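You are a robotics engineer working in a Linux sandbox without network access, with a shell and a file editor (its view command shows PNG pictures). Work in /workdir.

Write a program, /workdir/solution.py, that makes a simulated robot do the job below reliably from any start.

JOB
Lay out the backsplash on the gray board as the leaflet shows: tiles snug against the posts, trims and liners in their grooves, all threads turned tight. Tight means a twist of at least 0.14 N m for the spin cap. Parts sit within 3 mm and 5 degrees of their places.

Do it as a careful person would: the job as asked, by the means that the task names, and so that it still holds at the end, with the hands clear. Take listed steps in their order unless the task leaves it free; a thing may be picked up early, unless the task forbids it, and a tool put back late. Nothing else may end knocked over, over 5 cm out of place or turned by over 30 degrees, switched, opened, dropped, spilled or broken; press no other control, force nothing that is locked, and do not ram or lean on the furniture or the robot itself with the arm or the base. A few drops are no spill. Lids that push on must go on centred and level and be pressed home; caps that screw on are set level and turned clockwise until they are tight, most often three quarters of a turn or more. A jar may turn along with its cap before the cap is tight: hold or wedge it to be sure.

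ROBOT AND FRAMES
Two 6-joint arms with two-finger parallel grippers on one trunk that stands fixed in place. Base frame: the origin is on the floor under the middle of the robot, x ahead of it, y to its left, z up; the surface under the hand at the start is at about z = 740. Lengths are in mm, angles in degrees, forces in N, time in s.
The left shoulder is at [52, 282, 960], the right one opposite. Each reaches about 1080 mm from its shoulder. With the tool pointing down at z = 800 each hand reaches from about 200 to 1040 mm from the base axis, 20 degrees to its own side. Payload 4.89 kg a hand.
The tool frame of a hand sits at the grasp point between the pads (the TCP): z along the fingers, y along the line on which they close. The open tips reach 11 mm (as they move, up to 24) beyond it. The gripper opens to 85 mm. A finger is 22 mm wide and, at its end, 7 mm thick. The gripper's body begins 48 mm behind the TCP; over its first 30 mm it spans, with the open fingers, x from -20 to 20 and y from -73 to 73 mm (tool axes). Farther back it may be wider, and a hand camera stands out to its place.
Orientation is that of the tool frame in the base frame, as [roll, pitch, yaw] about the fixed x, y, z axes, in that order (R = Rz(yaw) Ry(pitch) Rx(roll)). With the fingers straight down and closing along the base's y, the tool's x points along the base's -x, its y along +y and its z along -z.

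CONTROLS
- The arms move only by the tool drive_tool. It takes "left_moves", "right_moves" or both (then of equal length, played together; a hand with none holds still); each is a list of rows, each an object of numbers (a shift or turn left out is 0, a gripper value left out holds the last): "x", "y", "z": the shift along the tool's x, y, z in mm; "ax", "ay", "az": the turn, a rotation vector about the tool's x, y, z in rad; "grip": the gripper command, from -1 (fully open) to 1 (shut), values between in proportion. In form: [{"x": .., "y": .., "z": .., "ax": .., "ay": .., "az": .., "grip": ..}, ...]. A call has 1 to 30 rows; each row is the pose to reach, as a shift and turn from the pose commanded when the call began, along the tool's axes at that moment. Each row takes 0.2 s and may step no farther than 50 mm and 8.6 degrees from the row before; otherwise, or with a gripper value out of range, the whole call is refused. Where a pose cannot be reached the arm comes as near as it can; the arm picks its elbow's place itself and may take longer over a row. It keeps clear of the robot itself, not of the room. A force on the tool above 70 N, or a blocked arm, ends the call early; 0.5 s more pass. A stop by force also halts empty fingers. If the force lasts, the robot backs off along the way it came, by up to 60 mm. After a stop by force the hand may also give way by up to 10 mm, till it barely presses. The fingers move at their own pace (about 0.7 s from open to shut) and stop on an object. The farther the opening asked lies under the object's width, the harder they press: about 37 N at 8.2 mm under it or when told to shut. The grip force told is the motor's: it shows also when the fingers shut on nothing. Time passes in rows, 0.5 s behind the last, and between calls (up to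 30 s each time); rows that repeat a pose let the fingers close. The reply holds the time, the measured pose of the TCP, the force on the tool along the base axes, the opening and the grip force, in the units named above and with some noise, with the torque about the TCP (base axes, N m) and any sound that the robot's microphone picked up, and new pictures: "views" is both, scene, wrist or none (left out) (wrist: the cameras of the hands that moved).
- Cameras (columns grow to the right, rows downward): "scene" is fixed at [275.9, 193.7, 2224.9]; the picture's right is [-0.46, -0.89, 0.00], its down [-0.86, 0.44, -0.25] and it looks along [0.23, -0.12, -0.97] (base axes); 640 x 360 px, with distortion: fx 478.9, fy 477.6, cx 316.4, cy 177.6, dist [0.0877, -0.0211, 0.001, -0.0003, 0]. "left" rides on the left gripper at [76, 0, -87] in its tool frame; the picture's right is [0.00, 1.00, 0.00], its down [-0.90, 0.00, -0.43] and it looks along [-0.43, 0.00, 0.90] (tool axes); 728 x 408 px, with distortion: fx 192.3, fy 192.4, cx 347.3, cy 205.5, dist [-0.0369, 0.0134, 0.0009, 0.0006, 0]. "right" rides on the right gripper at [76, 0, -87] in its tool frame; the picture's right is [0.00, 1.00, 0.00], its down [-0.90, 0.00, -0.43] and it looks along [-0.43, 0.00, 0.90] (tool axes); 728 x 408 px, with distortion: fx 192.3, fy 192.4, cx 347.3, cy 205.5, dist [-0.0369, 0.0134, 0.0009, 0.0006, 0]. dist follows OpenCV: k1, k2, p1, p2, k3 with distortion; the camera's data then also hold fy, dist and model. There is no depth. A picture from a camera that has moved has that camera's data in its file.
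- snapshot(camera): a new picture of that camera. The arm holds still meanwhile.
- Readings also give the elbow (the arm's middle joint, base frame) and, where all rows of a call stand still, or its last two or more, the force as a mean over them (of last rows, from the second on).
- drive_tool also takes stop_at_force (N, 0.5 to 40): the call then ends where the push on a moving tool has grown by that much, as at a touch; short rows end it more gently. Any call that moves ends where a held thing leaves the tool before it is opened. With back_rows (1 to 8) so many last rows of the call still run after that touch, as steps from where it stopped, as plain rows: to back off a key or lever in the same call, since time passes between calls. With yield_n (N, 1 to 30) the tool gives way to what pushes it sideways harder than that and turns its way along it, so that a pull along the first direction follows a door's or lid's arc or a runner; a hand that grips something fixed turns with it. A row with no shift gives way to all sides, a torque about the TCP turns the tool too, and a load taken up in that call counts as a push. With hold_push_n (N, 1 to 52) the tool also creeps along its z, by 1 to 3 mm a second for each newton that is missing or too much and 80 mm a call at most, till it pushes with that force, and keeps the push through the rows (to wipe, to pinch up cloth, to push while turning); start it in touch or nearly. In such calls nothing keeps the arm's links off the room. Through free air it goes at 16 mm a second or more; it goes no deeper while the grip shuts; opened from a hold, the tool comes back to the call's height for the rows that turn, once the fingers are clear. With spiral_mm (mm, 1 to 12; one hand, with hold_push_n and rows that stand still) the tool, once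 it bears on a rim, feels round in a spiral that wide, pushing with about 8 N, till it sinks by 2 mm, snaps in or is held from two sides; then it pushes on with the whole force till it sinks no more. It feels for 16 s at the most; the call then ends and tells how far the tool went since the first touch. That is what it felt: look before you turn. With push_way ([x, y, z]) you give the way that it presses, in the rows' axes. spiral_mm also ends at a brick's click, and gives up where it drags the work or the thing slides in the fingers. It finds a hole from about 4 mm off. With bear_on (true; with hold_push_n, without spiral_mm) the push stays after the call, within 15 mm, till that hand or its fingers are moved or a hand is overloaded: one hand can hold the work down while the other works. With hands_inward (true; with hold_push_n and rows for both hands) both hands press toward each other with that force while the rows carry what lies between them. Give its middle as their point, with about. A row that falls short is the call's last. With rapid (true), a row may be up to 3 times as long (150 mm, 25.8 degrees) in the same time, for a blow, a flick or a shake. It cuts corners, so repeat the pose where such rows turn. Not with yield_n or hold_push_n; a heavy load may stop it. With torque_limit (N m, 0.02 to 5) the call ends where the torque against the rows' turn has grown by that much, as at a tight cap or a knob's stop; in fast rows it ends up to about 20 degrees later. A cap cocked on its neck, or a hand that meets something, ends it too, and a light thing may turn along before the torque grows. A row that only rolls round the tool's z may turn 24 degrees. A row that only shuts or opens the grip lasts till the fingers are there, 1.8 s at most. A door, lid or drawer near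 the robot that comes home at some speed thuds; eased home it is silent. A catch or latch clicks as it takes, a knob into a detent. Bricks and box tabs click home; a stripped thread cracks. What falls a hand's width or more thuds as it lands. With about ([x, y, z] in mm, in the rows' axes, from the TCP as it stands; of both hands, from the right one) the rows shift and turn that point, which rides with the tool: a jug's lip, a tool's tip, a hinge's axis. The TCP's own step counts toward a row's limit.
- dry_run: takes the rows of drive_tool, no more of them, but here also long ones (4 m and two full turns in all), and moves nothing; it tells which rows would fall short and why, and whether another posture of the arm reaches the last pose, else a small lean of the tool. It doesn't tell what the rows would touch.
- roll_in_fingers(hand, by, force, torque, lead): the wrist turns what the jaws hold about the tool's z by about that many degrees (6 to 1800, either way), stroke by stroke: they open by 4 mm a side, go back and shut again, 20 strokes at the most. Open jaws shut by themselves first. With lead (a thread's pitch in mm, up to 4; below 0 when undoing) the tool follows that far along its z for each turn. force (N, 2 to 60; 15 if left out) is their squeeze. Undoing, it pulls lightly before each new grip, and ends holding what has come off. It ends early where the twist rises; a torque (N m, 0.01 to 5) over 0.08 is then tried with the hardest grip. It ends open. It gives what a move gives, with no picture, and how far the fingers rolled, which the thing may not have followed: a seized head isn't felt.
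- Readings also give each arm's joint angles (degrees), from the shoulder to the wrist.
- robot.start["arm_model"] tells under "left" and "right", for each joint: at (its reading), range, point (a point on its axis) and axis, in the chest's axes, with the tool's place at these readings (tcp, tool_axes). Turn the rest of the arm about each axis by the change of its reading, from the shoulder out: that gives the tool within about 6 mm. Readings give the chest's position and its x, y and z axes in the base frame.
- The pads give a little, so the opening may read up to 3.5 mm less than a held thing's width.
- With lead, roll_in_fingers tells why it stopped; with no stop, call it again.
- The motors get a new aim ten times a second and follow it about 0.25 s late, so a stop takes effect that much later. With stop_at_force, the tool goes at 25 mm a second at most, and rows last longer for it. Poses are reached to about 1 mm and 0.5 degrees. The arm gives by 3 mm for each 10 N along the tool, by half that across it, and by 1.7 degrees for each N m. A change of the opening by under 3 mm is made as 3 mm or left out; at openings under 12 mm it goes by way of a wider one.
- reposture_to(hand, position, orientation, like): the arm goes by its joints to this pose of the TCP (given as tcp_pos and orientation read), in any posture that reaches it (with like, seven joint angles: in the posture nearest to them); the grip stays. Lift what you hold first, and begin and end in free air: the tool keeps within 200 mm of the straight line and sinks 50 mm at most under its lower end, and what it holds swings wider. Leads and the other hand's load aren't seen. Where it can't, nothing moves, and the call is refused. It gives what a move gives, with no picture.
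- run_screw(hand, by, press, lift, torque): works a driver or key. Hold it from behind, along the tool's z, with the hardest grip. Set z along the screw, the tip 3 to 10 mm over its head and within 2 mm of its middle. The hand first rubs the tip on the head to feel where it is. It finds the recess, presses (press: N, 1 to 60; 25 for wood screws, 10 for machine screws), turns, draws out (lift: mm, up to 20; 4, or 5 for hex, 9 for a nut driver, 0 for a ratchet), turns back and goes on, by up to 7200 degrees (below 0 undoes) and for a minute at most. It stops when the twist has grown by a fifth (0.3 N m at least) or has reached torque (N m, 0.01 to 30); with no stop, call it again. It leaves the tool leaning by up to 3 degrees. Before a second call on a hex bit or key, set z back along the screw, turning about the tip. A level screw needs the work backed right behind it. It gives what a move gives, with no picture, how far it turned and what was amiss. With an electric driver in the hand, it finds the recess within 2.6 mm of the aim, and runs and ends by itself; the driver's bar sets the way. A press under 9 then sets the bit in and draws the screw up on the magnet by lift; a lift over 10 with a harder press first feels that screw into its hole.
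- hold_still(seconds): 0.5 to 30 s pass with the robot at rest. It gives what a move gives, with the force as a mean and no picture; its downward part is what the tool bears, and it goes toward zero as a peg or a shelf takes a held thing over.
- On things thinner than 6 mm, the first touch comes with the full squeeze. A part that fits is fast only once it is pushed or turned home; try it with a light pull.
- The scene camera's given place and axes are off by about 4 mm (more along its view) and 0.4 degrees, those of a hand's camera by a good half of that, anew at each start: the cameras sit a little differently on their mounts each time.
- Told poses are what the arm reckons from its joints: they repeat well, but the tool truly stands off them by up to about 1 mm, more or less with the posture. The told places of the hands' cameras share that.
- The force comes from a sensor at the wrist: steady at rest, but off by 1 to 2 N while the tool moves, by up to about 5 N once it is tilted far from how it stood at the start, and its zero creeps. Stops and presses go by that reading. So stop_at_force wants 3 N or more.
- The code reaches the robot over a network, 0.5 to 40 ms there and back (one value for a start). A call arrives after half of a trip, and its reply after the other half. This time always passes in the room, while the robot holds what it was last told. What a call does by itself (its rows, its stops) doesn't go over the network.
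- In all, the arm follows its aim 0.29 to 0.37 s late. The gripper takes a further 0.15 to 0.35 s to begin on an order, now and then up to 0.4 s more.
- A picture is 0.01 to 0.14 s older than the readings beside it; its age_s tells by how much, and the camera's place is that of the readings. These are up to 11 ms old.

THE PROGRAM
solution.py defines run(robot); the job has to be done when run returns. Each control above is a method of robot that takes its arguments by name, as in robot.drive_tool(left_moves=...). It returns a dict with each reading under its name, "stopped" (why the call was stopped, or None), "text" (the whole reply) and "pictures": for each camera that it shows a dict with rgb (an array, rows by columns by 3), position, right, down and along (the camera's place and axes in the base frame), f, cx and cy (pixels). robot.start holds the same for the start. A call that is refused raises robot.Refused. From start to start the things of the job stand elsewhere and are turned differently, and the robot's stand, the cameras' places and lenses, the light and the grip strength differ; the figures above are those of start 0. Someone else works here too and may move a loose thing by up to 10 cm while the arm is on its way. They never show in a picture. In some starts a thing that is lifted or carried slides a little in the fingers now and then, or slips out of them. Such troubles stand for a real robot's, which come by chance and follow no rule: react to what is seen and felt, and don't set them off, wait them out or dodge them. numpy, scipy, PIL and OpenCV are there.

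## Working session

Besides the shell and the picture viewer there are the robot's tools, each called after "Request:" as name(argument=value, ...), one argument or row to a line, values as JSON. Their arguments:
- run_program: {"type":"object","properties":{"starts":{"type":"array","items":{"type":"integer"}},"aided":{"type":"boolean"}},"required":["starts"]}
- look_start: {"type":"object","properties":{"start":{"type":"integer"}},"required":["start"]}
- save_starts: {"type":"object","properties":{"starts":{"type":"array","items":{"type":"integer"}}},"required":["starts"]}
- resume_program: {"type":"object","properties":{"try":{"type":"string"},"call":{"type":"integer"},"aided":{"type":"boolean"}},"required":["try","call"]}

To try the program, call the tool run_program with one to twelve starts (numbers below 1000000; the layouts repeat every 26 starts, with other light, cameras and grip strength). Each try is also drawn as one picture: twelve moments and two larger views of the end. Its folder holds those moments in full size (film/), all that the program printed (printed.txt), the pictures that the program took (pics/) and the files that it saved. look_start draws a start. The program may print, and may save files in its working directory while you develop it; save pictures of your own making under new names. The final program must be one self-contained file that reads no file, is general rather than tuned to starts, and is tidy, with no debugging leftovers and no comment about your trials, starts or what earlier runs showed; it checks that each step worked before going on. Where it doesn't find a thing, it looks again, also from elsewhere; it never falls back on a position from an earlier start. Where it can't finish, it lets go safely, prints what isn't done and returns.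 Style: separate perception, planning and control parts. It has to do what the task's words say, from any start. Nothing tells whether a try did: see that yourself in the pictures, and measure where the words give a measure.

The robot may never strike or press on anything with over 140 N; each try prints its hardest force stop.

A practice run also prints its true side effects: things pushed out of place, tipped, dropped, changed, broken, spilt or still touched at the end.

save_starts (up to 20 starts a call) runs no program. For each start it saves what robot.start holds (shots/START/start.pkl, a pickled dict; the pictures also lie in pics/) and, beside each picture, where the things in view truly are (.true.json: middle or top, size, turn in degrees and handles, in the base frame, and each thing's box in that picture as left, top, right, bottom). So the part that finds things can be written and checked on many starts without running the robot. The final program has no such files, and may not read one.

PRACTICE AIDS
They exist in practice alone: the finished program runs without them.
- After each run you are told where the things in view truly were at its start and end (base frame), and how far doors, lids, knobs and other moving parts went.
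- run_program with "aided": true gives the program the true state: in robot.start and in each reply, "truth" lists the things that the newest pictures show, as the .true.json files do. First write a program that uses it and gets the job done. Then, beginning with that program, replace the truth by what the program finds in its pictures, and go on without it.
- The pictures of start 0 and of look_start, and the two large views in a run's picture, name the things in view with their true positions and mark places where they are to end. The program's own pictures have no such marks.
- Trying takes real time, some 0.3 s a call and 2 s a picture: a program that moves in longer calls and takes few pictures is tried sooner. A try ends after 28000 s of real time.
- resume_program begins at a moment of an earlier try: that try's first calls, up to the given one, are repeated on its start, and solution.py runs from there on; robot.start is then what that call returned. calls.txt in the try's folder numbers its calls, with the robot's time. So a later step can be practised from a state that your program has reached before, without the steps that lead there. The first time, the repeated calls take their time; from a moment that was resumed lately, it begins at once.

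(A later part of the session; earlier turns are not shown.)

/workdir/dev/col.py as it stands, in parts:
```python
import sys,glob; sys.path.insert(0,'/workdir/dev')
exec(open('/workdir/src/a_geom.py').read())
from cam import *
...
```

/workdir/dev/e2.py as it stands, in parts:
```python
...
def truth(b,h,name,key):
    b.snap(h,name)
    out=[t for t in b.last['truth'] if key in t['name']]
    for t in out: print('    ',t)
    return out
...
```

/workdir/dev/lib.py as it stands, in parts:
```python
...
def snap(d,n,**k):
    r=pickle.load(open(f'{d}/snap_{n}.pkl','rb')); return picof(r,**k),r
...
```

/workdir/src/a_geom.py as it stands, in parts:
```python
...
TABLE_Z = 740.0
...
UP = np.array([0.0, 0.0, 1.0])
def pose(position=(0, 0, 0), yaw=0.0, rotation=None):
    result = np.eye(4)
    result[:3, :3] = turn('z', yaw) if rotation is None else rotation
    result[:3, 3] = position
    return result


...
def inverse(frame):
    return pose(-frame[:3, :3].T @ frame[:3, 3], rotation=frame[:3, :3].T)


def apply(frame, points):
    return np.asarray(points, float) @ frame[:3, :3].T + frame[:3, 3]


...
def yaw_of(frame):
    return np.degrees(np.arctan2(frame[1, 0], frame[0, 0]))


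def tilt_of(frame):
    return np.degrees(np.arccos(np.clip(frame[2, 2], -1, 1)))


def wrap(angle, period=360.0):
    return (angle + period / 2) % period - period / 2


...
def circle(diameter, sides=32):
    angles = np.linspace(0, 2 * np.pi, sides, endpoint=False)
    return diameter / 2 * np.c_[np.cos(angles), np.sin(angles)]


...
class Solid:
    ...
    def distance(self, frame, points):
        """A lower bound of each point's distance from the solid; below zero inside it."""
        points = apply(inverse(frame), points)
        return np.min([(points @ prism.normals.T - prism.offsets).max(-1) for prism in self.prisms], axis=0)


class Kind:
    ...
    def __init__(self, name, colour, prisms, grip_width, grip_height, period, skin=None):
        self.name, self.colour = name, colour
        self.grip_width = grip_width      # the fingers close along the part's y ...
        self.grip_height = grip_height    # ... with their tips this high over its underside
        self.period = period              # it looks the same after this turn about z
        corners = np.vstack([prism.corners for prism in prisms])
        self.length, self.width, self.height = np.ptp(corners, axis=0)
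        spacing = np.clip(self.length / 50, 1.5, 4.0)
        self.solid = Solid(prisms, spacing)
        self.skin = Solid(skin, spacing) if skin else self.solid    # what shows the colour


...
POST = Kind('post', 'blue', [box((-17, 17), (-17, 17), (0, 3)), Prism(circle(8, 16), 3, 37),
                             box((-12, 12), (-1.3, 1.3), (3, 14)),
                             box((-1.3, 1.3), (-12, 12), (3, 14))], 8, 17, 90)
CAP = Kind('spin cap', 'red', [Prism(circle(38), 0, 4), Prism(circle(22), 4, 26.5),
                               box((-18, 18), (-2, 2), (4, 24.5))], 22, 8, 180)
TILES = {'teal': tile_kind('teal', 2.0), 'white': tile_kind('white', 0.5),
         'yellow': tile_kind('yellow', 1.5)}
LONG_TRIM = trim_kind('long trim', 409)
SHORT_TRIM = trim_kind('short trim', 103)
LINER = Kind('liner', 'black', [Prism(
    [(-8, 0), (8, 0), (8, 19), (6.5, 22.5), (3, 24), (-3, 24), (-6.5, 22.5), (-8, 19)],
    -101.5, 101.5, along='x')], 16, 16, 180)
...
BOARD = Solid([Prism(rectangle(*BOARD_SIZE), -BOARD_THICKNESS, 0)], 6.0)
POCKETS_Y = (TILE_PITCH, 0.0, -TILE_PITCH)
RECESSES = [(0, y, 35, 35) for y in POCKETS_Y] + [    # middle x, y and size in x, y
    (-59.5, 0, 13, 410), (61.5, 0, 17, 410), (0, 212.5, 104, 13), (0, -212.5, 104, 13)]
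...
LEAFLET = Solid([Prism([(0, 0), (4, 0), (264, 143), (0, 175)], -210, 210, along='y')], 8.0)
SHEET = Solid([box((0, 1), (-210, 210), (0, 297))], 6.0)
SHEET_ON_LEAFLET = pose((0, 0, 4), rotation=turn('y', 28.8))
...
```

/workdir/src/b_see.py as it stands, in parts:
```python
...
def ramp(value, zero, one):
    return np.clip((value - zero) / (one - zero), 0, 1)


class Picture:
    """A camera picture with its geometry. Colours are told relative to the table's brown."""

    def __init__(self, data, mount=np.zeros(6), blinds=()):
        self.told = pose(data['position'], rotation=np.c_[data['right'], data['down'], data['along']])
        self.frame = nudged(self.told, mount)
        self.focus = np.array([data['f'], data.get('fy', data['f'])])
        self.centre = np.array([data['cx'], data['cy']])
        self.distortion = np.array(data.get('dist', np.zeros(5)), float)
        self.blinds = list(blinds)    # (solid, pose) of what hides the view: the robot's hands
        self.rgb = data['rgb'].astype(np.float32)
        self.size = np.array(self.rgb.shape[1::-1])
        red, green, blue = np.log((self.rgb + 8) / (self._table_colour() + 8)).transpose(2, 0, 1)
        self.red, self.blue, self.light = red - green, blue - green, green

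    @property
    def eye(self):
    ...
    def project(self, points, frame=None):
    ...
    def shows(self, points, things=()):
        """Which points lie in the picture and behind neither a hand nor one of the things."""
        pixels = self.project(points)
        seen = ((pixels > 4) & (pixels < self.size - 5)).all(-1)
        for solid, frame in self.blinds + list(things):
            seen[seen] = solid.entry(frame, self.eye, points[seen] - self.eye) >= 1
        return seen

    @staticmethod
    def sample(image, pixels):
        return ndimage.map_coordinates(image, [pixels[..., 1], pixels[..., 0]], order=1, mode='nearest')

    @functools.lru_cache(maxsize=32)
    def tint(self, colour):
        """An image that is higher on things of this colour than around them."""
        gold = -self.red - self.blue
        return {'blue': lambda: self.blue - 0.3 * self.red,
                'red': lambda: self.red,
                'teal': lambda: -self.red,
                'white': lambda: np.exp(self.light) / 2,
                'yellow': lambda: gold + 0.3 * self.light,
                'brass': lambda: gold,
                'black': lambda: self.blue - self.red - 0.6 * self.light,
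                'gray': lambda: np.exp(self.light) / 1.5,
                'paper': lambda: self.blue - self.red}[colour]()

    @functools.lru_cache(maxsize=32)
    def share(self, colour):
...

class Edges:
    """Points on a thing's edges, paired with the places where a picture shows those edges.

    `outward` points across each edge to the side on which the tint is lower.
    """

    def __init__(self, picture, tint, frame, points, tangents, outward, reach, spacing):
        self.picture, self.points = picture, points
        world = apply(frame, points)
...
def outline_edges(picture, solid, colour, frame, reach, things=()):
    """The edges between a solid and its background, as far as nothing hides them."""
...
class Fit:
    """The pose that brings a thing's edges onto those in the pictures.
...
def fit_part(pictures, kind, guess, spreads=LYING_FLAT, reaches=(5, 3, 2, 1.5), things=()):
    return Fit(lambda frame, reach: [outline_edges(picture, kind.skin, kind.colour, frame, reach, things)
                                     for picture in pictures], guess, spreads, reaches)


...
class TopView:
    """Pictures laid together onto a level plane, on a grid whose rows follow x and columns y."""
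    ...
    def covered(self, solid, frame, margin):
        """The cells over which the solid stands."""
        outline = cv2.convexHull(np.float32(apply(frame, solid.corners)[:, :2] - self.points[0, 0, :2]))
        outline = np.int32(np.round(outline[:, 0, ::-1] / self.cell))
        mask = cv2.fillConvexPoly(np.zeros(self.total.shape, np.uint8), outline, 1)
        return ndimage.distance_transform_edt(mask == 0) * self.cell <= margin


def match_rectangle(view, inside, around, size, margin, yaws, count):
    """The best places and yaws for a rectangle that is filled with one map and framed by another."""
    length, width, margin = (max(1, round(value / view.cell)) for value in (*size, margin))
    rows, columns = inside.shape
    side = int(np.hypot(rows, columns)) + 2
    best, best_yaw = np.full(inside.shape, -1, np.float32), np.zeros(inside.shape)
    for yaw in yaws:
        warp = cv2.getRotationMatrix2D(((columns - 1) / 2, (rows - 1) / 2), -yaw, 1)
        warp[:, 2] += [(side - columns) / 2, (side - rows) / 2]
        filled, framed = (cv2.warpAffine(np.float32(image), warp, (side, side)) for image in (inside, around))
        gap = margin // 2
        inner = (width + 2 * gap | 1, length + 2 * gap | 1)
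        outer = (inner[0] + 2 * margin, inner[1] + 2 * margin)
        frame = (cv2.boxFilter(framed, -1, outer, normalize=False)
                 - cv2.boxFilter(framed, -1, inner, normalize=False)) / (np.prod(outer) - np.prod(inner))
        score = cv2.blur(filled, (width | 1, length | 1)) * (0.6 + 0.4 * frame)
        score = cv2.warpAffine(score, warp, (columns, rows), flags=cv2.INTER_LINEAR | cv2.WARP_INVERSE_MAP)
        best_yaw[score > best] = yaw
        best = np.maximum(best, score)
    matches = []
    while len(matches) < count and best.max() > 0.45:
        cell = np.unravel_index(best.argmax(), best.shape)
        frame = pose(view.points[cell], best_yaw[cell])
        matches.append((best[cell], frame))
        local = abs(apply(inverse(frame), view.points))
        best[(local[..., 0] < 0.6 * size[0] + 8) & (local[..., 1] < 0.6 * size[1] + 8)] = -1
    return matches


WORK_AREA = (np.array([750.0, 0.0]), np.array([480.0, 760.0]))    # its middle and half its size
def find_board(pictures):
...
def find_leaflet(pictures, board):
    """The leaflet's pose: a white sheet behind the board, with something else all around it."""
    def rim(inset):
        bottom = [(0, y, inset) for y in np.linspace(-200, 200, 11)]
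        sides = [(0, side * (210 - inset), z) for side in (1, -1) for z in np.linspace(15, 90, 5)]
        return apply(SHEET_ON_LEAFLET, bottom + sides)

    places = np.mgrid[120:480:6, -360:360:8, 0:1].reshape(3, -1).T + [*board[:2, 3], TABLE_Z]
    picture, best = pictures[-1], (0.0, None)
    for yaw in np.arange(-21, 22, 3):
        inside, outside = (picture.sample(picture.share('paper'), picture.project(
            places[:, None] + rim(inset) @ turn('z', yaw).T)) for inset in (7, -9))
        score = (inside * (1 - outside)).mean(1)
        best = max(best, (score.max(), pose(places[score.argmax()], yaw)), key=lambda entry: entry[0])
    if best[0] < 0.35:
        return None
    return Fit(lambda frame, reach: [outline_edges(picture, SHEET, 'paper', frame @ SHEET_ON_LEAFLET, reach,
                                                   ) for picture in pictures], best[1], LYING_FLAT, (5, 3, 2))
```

```bash
cd /workdir && python3 - <<'E'
s=open('src/b_see.py').read()
a=s.index("    @functools.lru_cache(maxsize=32)\n    def tint");b=s.index("class Edges:")
s=s[:a]+'''    def tint(self, colour):
        """An image that is higher on things of this colour than around them."""
        if ('tint', colour) not in self._images:
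            self._images['tint', colour] = TINTS[colour](self.red, self.blue, self.light)
        return self._images['tint', colour]

    def share(self, colour):
        """How surely each pixel has this colour, from 0 to 1."""
        if ('share', colour) not in self._images:
            self._images['share', colour] = SHARES[colour](self.red, self.blue, self.light)
        return self._images['share', colour]


'''+s[b:]
s=s.replace('''class Picture:
    """A camera picture with its geometry. Colours are told relative to the table's brown."""
''','''def golden(red, blue):
    return ramp(-red - blue, 0.08, 0.3) * ramp(blue, 0.15, 0.05)


def neutral(red, blue):
    return ramp(blue - red, 0.15, 0.33) * ramp(blue - red, 0.9, 0.7)


# Colours are logarithms, relative to the table's brown: red over green, blue over green, and green.
TINTS = {
    'blue': lambda red, blue, light: blue - 0.3 * red,
    'red': lambda red, blue, light: red,
    'teal': lambda red, blue, light: -red,
    'white': lambda red, blue, light: np.exp(light) / 2,
    'yellow': lambda red, blue, light: 0.3 * light - red - blue,
    'brass': lambda red, blue, light: -red - blue,
    'black': lambda red, blue, light: blue - red - 0.6 * light,
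    'gray': lambda red, blue, light: np.exp(light) / 1.5,
    'paper': lambda red, blue, light: blue - red + 0.5 * light,
}
SHARES = {
    'blue': lambda red, blue, light: ramp(blue, 0.38, 0.6) * ramp(red, -0.25, -0.4),
    'red': lambda red, blue, light: ramp(red, 0.25, 0.55) * ramp(blue, -0.5, -0.3),
    'teal': lambda red, blue, light: ramp(red, -0.38, -0.58) * ramp(blue, 0.55, 0.4) * ramp(blue, 0.05, 0.15),
    'white': lambda red, blue, light: neutral(red, blue) * ramp(light, 0.25, 0.5),
    'yellow': lambda red, blue, light: golden(red, blue) * ramp(light, 0.1, 0.35),
    'brass': lambda red, blue, light: golden(red, blue),
    'black': lambda red, blue, light: neutral(red, blue) * ramp(light, 0.5, 0.25),
    'gray': lambda red, blue, light: neutral(red, blue) * ramp(light, -0.05, 0.2),
    'paper': lambda red, blue, light: neutral(red, blue) * ramp(light, -0.1, 0.15),
    'table': lambda red, blue, light: ramp(np.hypot(red, blue), 0.25, 0.12),
}


class Picture:
    """A camera picture with its geometry."""
''')
s=s.replace("        self.red, self.blue, self.light = red - green, blue - green, green\n","        self.red, self.blue, self.light = red - green, blue - green, green\n        self._images = {}\n")
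a=s.index("    return Fit(lambda frame, reach: [outline_edges(picture, SHEET")
s=s[:a]+'''    fit = Fit(lambda frame, reach: [outline_edges(picture, SHEET, 'paper', frame, reach)],
              best[1] @ SHEET_ON_LEAFLET, np.array([8, 8, 8, 2, 1, 2]), (5, 3, 2))
    return fit.pose @ inverse(SHEET_ON_LEAFLET)


def read_pattern(picture, leaflet):
    """The tiles' colours in the leaflet's panel "from above": front row, then back row, from the left."""
    sheet, scale = leaflet @ SHEET_ON_LEAFLET, 0.325

    def sampled(image, centres, offsets):
        return picture.sample(image, picture.project(apply(sheet, centres[:, None] + offsets)))

    centres = np.mgrid[0:1, -135:-75:0.5, 25:65:0.5].reshape(3, -1).T
    caps = np.array([(0, scale * y, 0) for y in POCKETS_Y])
    ring = np.array([(0, y, z) for y, z in circle(7, 6)])
    redness = np.min([sampled(picture.red, centres + cap, ring).mean(1) for cap in caps], axis=0)
    if redness.max() < 0.15:
        return None
    tiles = centres[redness.argmax()] + scale * np.array([(0, y, x) for x, y in TILE_PLACES])
    patch = np.mgrid[0:1, -7:8, -3:4].reshape(3, -1).T
    red, blue = (np.median(sampled(image, tiles, patch), axis=1) for image in (picture.red, picture.blue))
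    paper = np.array([(0, y, 4) for y in range(-200, 0, 10)])
    red, blue = (value - np.median(sampled(image, paper, np.zeros((1, 3))))
                 for value, image in ((red, picture.red), (blue, picture.blue)))
    print(np.round(red,2),np.round(blue,2),redness.max(),centres[redness.argmax()])
    return ['teal' if r < -0.25 else 'yellow' if b < -0.35 else 'white' for r, b in zip(red, blue)]


def find_parts(pictures, kind, count, area, known, height=TABLE_Z):
    """Fits of up to `count` parts that stand level at this height, away from the known things."""
    level = height + {POST: 4, CAP: 8}.get(kind, 12)
    view = TopView(pictures, *area, level, 2.0 if kind.length < 50 else 3.0,
                   [thing for thing in known if thing[0] is LEAFLET])
    inside = view.share(kind.colour)
    for solid, frame in known:
        if apply(frame, solid.corners)[:, 2].max() > height + 3:
            inside[view.covered(solid, frame, 3)] = 0
    around = 1 - inside
    size = np.array([kind.length, kind.width]) - (8 if kind.length < 50 else 3)
    yaws = [0] if kind.length < 50 else np.arange(0, 180, np.clip(700 / kind.length, 2, 6))
    fits = []
    for _, frame in match_rectangle(view, inside, around, size, 10, yaws, count + 2):
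        frame[2, 3] = height
        near = nearest_pictures(pictures, frame[:3, 3], known)
        turns = np.arange(0, kind.period, 30) if kind.length < 50 else [0]
        fits.append(max((fit_part(near, kind, frame @ pose(yaw=yaw), things=known) for yaw in turns),
                        key=lambda fit: fit.score))
    return sorted((fit for fit in fits if fit.score > 0.25), key=lambda fit: -fit.score)[:count]


def nearest_pictures(pictures, point, things, count=3):
    """The pictures that show the point best."""
    def merit(picture):
        sight = picture.eye - point
        return picture.shows(point[None] + 12 * UP, things)[0] * sight[2] / np.linalg.norm(sight) ** 3

    return sorted(pictures, key=merit, reverse=True)[:count]
'''
s=s.replace('''    return Fit(lambda frame, reach: [outline_edges(picture, kind.skin, kind.colour, frame, reach, things)
                                     for picture in pictures], guess, spreads, reaches)
''','''    """A Fit, with a score from 0 to 1 that also asks whether the part has its colour."""
    fit = Fit(lambda frame, reach: [outline_edges(picture, kind.skin, kind.colour, frame, reach, things)
                                    for picture in pictures], guess, spreads, reaches)
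    core = apply(fit.pose, kind.skin.core)
    shares = np.concatenate([picture.sample(picture.share(kind.colour),
                                            picture.project(core[picture.shows(core, things)]))
                             for picture in pictures])
    fit.fill = shares.sum() / max(len(shares), 4)
    fit.score = fit.support * fit.fill
    return fit
''')
open('src/b_see.py','w').write(s)
s=open('src/a_geom.py').read()
s=s.replace("RECESSES = [","TILE_PLACES = [(x, y) for x in (-26.5, 26.5) for y in (154.5, 51.5, -51.5, -154.5)]\nRECESSES = [")
open('src/a_geom.py','w').write(s)
E
cat > dev/t4.py <<'E'
from lib import *
NAMES={'leveling post':POST,'teal glazed tile':TILES['teal'],'white glazed tile':TILES['white'],'yellow glazed tile':TILES['yellow'],'brass edge trim':LONG_TRIM,'pencil liner':LINER,'short end trim':SHORT_TRIM,'spin cap':CAP}
for s in map(int,sys.argv[1:]):
    t0=time.time();ps=[];truth={}
    for n in ['sv%d'%k for k in range(6)]+['mid','leaf']:
        p,r=snap(f'runs/008_start{s}',n);ps.append(p)
        for t in r['truth']: truth[(t['name'],round(t['centre'][0]/20),round(t['centre'][1]/20))]=t
    board=find_board(ps[:6]);leaf=find_leaflet(ps,board)
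    print(s,'board',board[:3,3],round(yaw_of(board),1),'leaf',leaf[:3,3],round(yaw_of(leaf),1),round(tilt_of(leaf),1))
    print(' ',''.join(c[0] for c in read_pattern(ps[-1],leaf)))
    known=[(BOARD,board),(LEAFLET,leaf)];out=[]
    for kind,n in((LONG_TRIM,1),(TILES['yellow'],2),(TILES['teal'],3),(TILES['white'],3),(SHORT_TRIM,2),(LINER,2),(CAP,3),(POST,3)):
        fits=find_parts(ps,kind,n+1,WORK_AREA,known);o=[]
        for f in fits:
            c=[t for t in truth.values() if NAMES[t['name']] is kind]
            t=min(c,key=lambda t:np.hypot(*(t['centre'][:2]-f.pose[:2,3]))) if c else None
            d=np.hypot(*(t['centre'][:2]-f.pose[:2,3])) if t else 999
            o.append(f"{f.support:.2f}*{f.fill:.2f}:"+(f"{d:.0f}/{wrap(t['yaw']-yaw_of(f.pose),kind.period):.0f}" if d<30 else f"({f.pose[0,3]:.0f},{f.pose[1,3]:.0f})"))
        known+=[(kind.solid,f.pose) for f in fits[:n]]
        out.append(kind.name[:6]+('!!' if len(fits)!=n else '')+' '+' '.join(o))
    print('  '+' | '.join(out),round(time.time()-t0))
E
python3 dev/t4.py 26 13 14 35
```

```text
26 board [679.88  40.74 751.95] 0.2 leaf [946.98  98.54 739.35] 0.2 1.1
[-0.57 -0.    0.    0.28  0.01  0.29 -0.57 -0.58] [ 0.   -0.08 -0.08 -0.72 -0.08 -0.74 -0.01  0.  ] 0.4123827 [   0.  -100.    46.5]
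  twwywytt
  long t 0.76*0.96:2/-0 | yellow 1.00*1.00:3/0 0.57*0.82:4/0 | teal t 1.00*1.00:2/-0 0.98*1.00:2/-0 0.76*1.00:4/0 | white  1.00*1.00:2/-1 1.00*1.00:3/-0 0.88*1.00:2/-0 | short !! 0.89*1.00:2/-0 0.75*0.82:15/2 0.32*0.81:23/-7 | liner!! 0.84*1.00:2/-0 0.54*0.96:1/0 0.39*1.00:(875,-588) | spin c 0.94*1.00:(410,-204) 0.89*0.99:(832,-453) 0.71*0.99:(503,-210) | post 1.00*1.00:2/-1 0.98*1.00:2/1 0.93*1.00:2/-1 11
13 board [680.59  92.76 751.82] -0.5 leaf [968.66 117.12 739.77] -5.5 0.6
[-0.57  0.    0.01  0.3   0.01  0.29 -0.58 -0.57] [-0.01 -0.09 -0.09 -0.76 -0.09 -0.75 -0.02 -0.01] 0.43085483 [   0.  -101.    46.5]
  twwywytt
  long t!! 0.89*0.99:3/-0 0.39*0.74:(672,-535) | yellow 0.86*1.00:2/0 0.82*1.00:4/0 | teal t 0.99*1.00:3/1 0.96*1.00:3/-0 0.79*1.00:2/0 | white  1.00*1.00:2/1 0.90*1.00:2/-0 0.85*1.00:3/0 | short  0.82*1.00:4/0 0.64*1.00:6/0 | liner!! 0.78*0.98:3/1 0.64*0.95:4/0 0.42*0.95:(432,-536) | spin c 0.87*0.99:(903,-266) 0.85*0.99:(965,-147) 0.83*0.99:4/1 | post 0.99*1.00:3/0 0.98*1.00:3/0 0.98*1.00:3/-0 11
14 board [679.06 -60.31 752.01] -0.0 leaf [ 975.24 -159.36  742.57] 0.2 1.4
[-0.57  0.   -0.    0.29  0.01  0.29 -0.57 -0.56] [-0.01 -0.09 -0.09 -0.73 -0.1  -0.73 -0.01 -0.01] 0.36956358 [   0.  -100.    46.5]
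  twwywytt
  long t 0.63*0.99:2/0 | yellow 0.99*1.00:2/-0 0.70*0.87:2/0 | teal t 1.00*1.00:4/-0 0.97*1.00:3/-1 0.88*0.99:2/-0 | white  1.00*1.00:4/1 0.84*1.00:1/-0 0.73*1.00:3/-0 | short !! 0.74*1.00:5/-1 0.74*1.00:5/-1 0.68*0.96:4/-1 | liner 0.75*0.98:4/-0 0.68*0.98:1/0 | spin c 0.93*0.99:(583,-473) 0.88*1.00:(745,-518) 0.87*0.99:(649,-493) | post 0.98*1.00:4/-0 0.98*1.00:4/-0 0.98*0.99:4/0 10
35 board [729.27  39.11 752.23] 0.0 leaf [977.8   47.51 740.65] -4.9 0.9
[-0.56  0.02  0.01  0.27  0.01  0.28 -0.59 -0.57] [-0.02 -0.09 -0.07 -0.75 -0.09 -0.75 -0.02 -0.02] 0.4159483 [   0.  -101.5   46.5]
  twwywytt
  long t 0.80*0.99:2/-0 | yellow 0.88*0.97:2/0 0.85*1.00:2/0 | teal t 1.00*1.00:1/-0 1.00*1.00:1/0 0.89*1.00:2/-0 | white !! 1.00*1.00:1/-0 0.94*1.00:2/0 0.89*0.96:1/0 0.37*0.80:(1200,-616) | short  0.72*0.95:3/1 0.65*0.85:2/-0 | liner!! 0.81*1.00:0/-0 0.80*0.98:2/-0 0.46*0.95:(438,-583) | spin c 0.88*0.97:(770,-491) 0.89*0.92:3/-3 0.71*0.96:(1000,-278) | post 0.99*0.99:1/-1 0.93*0.99:2/1 0.83*1.00:0/1 11
```

```bash
cd /workdir && python3 - <<'E'
s=open('src/b_see.py').read()
a=s.index("    inside = view.share(kind.colour)");b=s.index("def nearest_pictures")
s=s[:a]+'''    inside, around = view.share(kind.colour), view.share('table')
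    for solid, frame in known:
        around[view.covered(solid, frame, 12)] = 1
        if apply(frame, solid.corners)[:, 2].max() > height + 3:
            inside[view.covered(solid, frame, 3)] = 0
    size = np.array([kind.length, kind.width]) - (8 if kind.small else 3)
    yaws = [0] if kind.small else np.arange(0, 180, np.clip(700 / kind.length, 2, 6))
    fits = []
    for merit, frame in match_rectangle(view, inside, around, size, 20, yaws, count + 3):
        frame[2, 3] = height
        near = nearest_pictures(pictures, frame[:3, 3], known)
        fit = max((fit_part(near, kind, frame @ pose(yaw=yaw), things=known)
                   for yaw in (range(0, kind.period, 30) if kind.small else [0])), key=lambda fit: fit.score)
        fit.score *= merit
        fits.append(fit)
    found = []
    for fit in sorted(fits, key=lambda fit: -fit.score):
        if fit.score > 0.2 and all(kind.solid.distance(other.pose, apply(fit.pose, kind.solid.core)).min() > 0
                                   for other in found):
            found.append(fit)
    return found[:count]


'''+s[b:]
s=s.replace("2.0 if kind.length < 50 else 3.0","2.0 if kind.small else 3.0")
s=s.replace("(0.6 + 0.4 * frame)","(0.3 + 0.7 * frame)").replace("best.max() > 0.45","best.max() > 0.35")
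s=s.replace("    print(np.round(red,2),np.round(blue,2),redness.max(),centres[redness.argmax()])\n","")
s=s.replace("np.mgrid[0:1, -135:-75:0.5, 25:65:0.5]","np.mgrid[0:1, -125:-75:0.5, 30:62:0.5]")
open('src/b_see.py','w').write(s)
s=open('src/a_geom.py').read()
s=s.replace("        spacing = np.clip(self.length / 50","        self.small = self.length < 50\n        spacing = np.clip(self.length / 50")
open('src/a_geom.py','w').write(s)
E
sed -i 's/{f.support:.2f}\*{f.fill:.2f}:/{f.score:.2f}:/' dev/t4.py
(python3 dev/t4.py 26 13 14 35 24 30 > tmp/o1 & python3 dev/t4.py 2 34 31 19 11 17 > tmp/o2; wait; cat tmp/o1 tmp/o2)
```

```text
26 board [679.88  40.74 751.95] 0.2 leaf [946.98  98.54 739.35] 0.2 1.1
  twwywytt
  long t 0.69:2/-0 | yellow 0.94:3/0 0.34:4/1 | teal t 0.90:2/-0 0.84:2/-0 0.68:4/0 | white  0.97:3/-0 0.94:2/-1 0.82:2/-0 | short  0.83:2/-0 0.39:10/-1 | liner!! 0.78:2/-0 0.44:1/0 0.23:(831,-587) | spin c 0.89:(410,-204) 0.83:(832,-453) 0.66:(503,-210) | post 0.96:2/1 0.93:2/-1 0.89:2/-1 16
13 board [680.59  92.76 751.82] -0.5 leaf [968.66 117.12 739.77] -5.5 0.6
  twwywytt
  long t 0.84:3/-0 | yellow 0.77:2/0 0.76:4/0 | teal t 0.89:3/1 0.86:3/-0 0.72:2/0 | white  0.93:2/1 0.88:2/-0 0.81:3/0 | short  0.75:4/0 0.70:5/-1 | liner!! 0.66:3/1 0.52:4/0 0.23:(460,-536) | spin c 0.79:(903,-266) 0.77:4/1 0.76:(965,-147) | post 0.98:3/0 0.95:3/-0 0.94:3/0 14
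14 board [679.06 -60.31 752.01] -0.0 leaf [ 975.24 -159.36  742.57] 0.2 1.4
  twwywytt
  long t 0.60:2/0 | yellow 0.94:2/-0 0.52:2/0 | teal t 0.92:4/-0 0.87:3/-1 0.75:2/-0 | white  0.95:4/1 0.81:1/-0 0.70:3/-0 | short  0.65:5/-1 0.61:4/-1 | liner 0.68:4/-0 0.54:1/0 | spin c 0.88:(583,-473) 0.83:(745,-518) 0.82:(649,-493) | post 0.97:4/-0 0.91:4/-0 0.91:4/0 14
35 board [729.27  39.11 752.23] 0.0 leaf [977.8   47.51 740.65] -4.9 0.9
  twwywytt
  long t 0.75:2/-0 | yellow 0.79:2/0 0.75:2/-0 | teal t 0.92:1/-0 0.88:1/0 0.80:2/-0 | white  0.94:1/-0 0.89:2/0 0.79:1/0 | short  0.63:3/1 0.49:2/-0 | liner!! 0.75:0/-0 0.68:2/-0 0.23:(603,-583) | spin c 0.76:(770,-491) 0.73:3/-3 0.62:(1000,-278) | post 0.95:1/-1 0.87:2/1 0.81:0/1 15
24 board [ 626.69 -110.06  752.1 ] 0.2 leaf [ 895.81 -137.36  738.87] -4.7 0.7
  twwywytt
  long t 0.76:3/0 | yellow 0.92:2/0 0.91:1/-0 | teal t 0.87:2/0 0.74:5/0 0.71:5/0 | white  0.94:3/-1 0.93:5/0 0.82:6/-0 | short  0.86:2/-0 0.57:3/2 | liner!! 0.62:5/-0 0.60:1/-0 0.27:(1027,-740) | spin c 0.77:2/-69 0.72:(833,-524) 0.57:(952,-420) | post 0.94:5/0 0.89:4/0 0.83:5/1 15
30 board [626.17  37.16 751.86] 0.3 leaf [914.99  66.26 740.95] -1.2 1.3
  twwywytt
  long t 0.58:8/-0 | yellow 0.79:4/1 0.67:3/-0 | teal t 0.84:7/-0 0.81:3/-0 0.78:7/0 | white  0.95:8/1 0.81:4/-0 0.73:8/-0 | short  0.76:2/0 0.72:6/-0 | liner!! 0.66:5/-0 0.50:5/1 0.25:(566,-589) | spin c 0.89:(488,-390) 0.82:(774,-407) 0.74:(964,-226) | post 0.99:7/0 0.94:7/0 0.52:7/-4 14
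2 board [729.36  38.44 752.02] -0.0 leaf [963.9   44.08 746.6 ] -0.4 0.7
  twwywytt
  long t 0.73:4/0 | yellow 0.84:2/-0 0.54:2/1 | teal t 0.86:2/0 0.64:2/0 0.53:2/1 | white  0.96:1/0 0.67:2/-2 0.45:2/1 | short  0.70:5/1 0.69:6/-1 | liner!! 0.62:3/0 0.50:2/0 0.21:(874,-590) | spin c 0.78:(593,-370) 0.76:(820,-385) 0.60:(1029,-230) | post 0.56:6/0 0.46:7/1 0.34:5/1 17
34 board [729.97  43.4  751.68] 0.0 leaf [973.46  -2.35 740.1 ] 2.0 0.9
  twwywytt
  long t 0.86:3/-0 | yellow 0.96:2/0 0.63:2/-0 | teal t 0.92:4/0 0.92:3/-0 0.65:4/0 | white  0.93:3/-0 0.79:3/-0 0.66:2/0 | short  0.77:2/-0 0.75:3/0 | liner!! 0.77:3/0 0.73:3/-1 0.24:(874,-584) | spin c 0.80:(923,-226) 0.75:3/1 0.63:(775,-376) | post 0.96:3/0 0.93:3/0 0.92:3/-0 15
31 board [731.13  39.7  751.61] -0.0 leaf [1016.58    6.11  737.42] -0.6 0.6
  twwywytt
  long t 0.84:5/0 | yellow 0.86:2/-0 0.75:2/0 | teal t 0.73:1/0 0.68:3/0 0.60:3/0 | white  0.90:3/-1 0.81:1/-0 0.71:2/-0 | short  0.85:4/-0 0.69:4/0 | liner!! 0.79:4/-0 0.61:4/-0 0.25:(845,-593) | spin c 0.80:(646,-453) 0.75:(780,-377) 0.74:1/3 | post 0.75:3/2 0.63:3/-1 0.57:5/-0 14
19 board [679.47  41.72 751.92] -0.3 leaf [958.76  17.31 738.93] 5.5 0.7
  twwywytt
  long t 0.75:5/0 | yellow 0.55:2/0 0.43:1/-0 | teal t 0.79:1/1 0.74:2/0 0.53:4/-0 | white  0.95:3/-0 0.93:1/0 0.83:1/0 | short  0.80:1/-0 0.63:10/-0 | liner!! 0.87:2/0 0.83:2/0 0.26:(777,-594) | spin c 0.82:(913,-409) 0.77:(591,-338) 0.74:(951,-255) | post 0.85:2/1 0.85:1/-0 0.83:1/-1 15
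11 board [729.53  34.06 752.05] 0.1 leaf [996.93  10.42 742.74] -3.2 0.8
  twwywytt
  long t 0.48:5/-0 | yellow 0.59:2/-0 0.38:3/0 | teal t 0.81:5/1 0.55:5/0 0.44:1/-1 | white  0.73:6/-1 0.69:5/-1 0.62:7/-1 | short  0.56:2/-1 0.47:4/-0 | liner!! 0.52:5/0 0.48:4/-0 0.25:(757,-591) | spin c 0.79:1/-4 0.66:(894,-425) 0.49:(1071,-284) | post 0.96:4/-1 0.94:4/-1 0.76:6/0 16
17 board [677.79 -12.39 752.06] 0.3 leaf [969.83  -0.62 741.1 ] 2.9 0.8
  twwywytt
  long t 0.51:5/-1 | yellow 0.55:5/-1 0.54:3/-0 | teal t 0.84:3/0 0.83:4/0 0.78:4/-0 | white  0.98:2/-1 0.94:4/-0 0.93:4/-1 | short  0.76:5/0 0.64:2/1 | liner!! 0.75:3/-1 0.46:2/-1 0.24:(818,-643) | spin c 0.87:(593,-403) 0.85:3/-1 0.56:(952,-328) | post 0.92:4/0 0.92:3/0 0.76:3/3 15
```

```bash
cd /workdir; ls -l --time-style=full-iso dev/e1.py runs/009_start0/printed.txt dev/e2.py runs/011_start0/printed.txt; cat runs/009_start0/calls.txt | grep -c snapshot; cat runs/009_start0/pics/$(ls runs/009_start0/pics | grep json | grep -v true | sed -n 5p)
```

```text
-rw-r--r-- 1 agent agent  2794 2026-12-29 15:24:49.184719048 +0000 dev/e1.py
-rw-r--r-- 1 agent agent  1289 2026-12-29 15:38:15.429618959 +0000 dev/e2.py
-rw-r--r-- 1 agent agent 28220 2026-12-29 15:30:34.506136962 +0000 runs/009_start0/printed.txt
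-rw-r--r-- 1 agent agent  7148 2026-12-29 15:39:10.556490503 +0000 runs/011_start0/printed.txt
31
{"position": [601.7, -63.9, 915.8], "right": [0.0029, 1.0, 0.0012], "down": [0.9042, -0.0033, 0.4271], "along": [0.4271, -0.0002, -0.9042], "f": 192.3, "cx": 347.3, "cy": 205.5, "fy": 192.4, "dist": [-0.0369, 0.0134, 0.0009, 0.0006, 0], "model": "radial", "age_s": 0.041}
```

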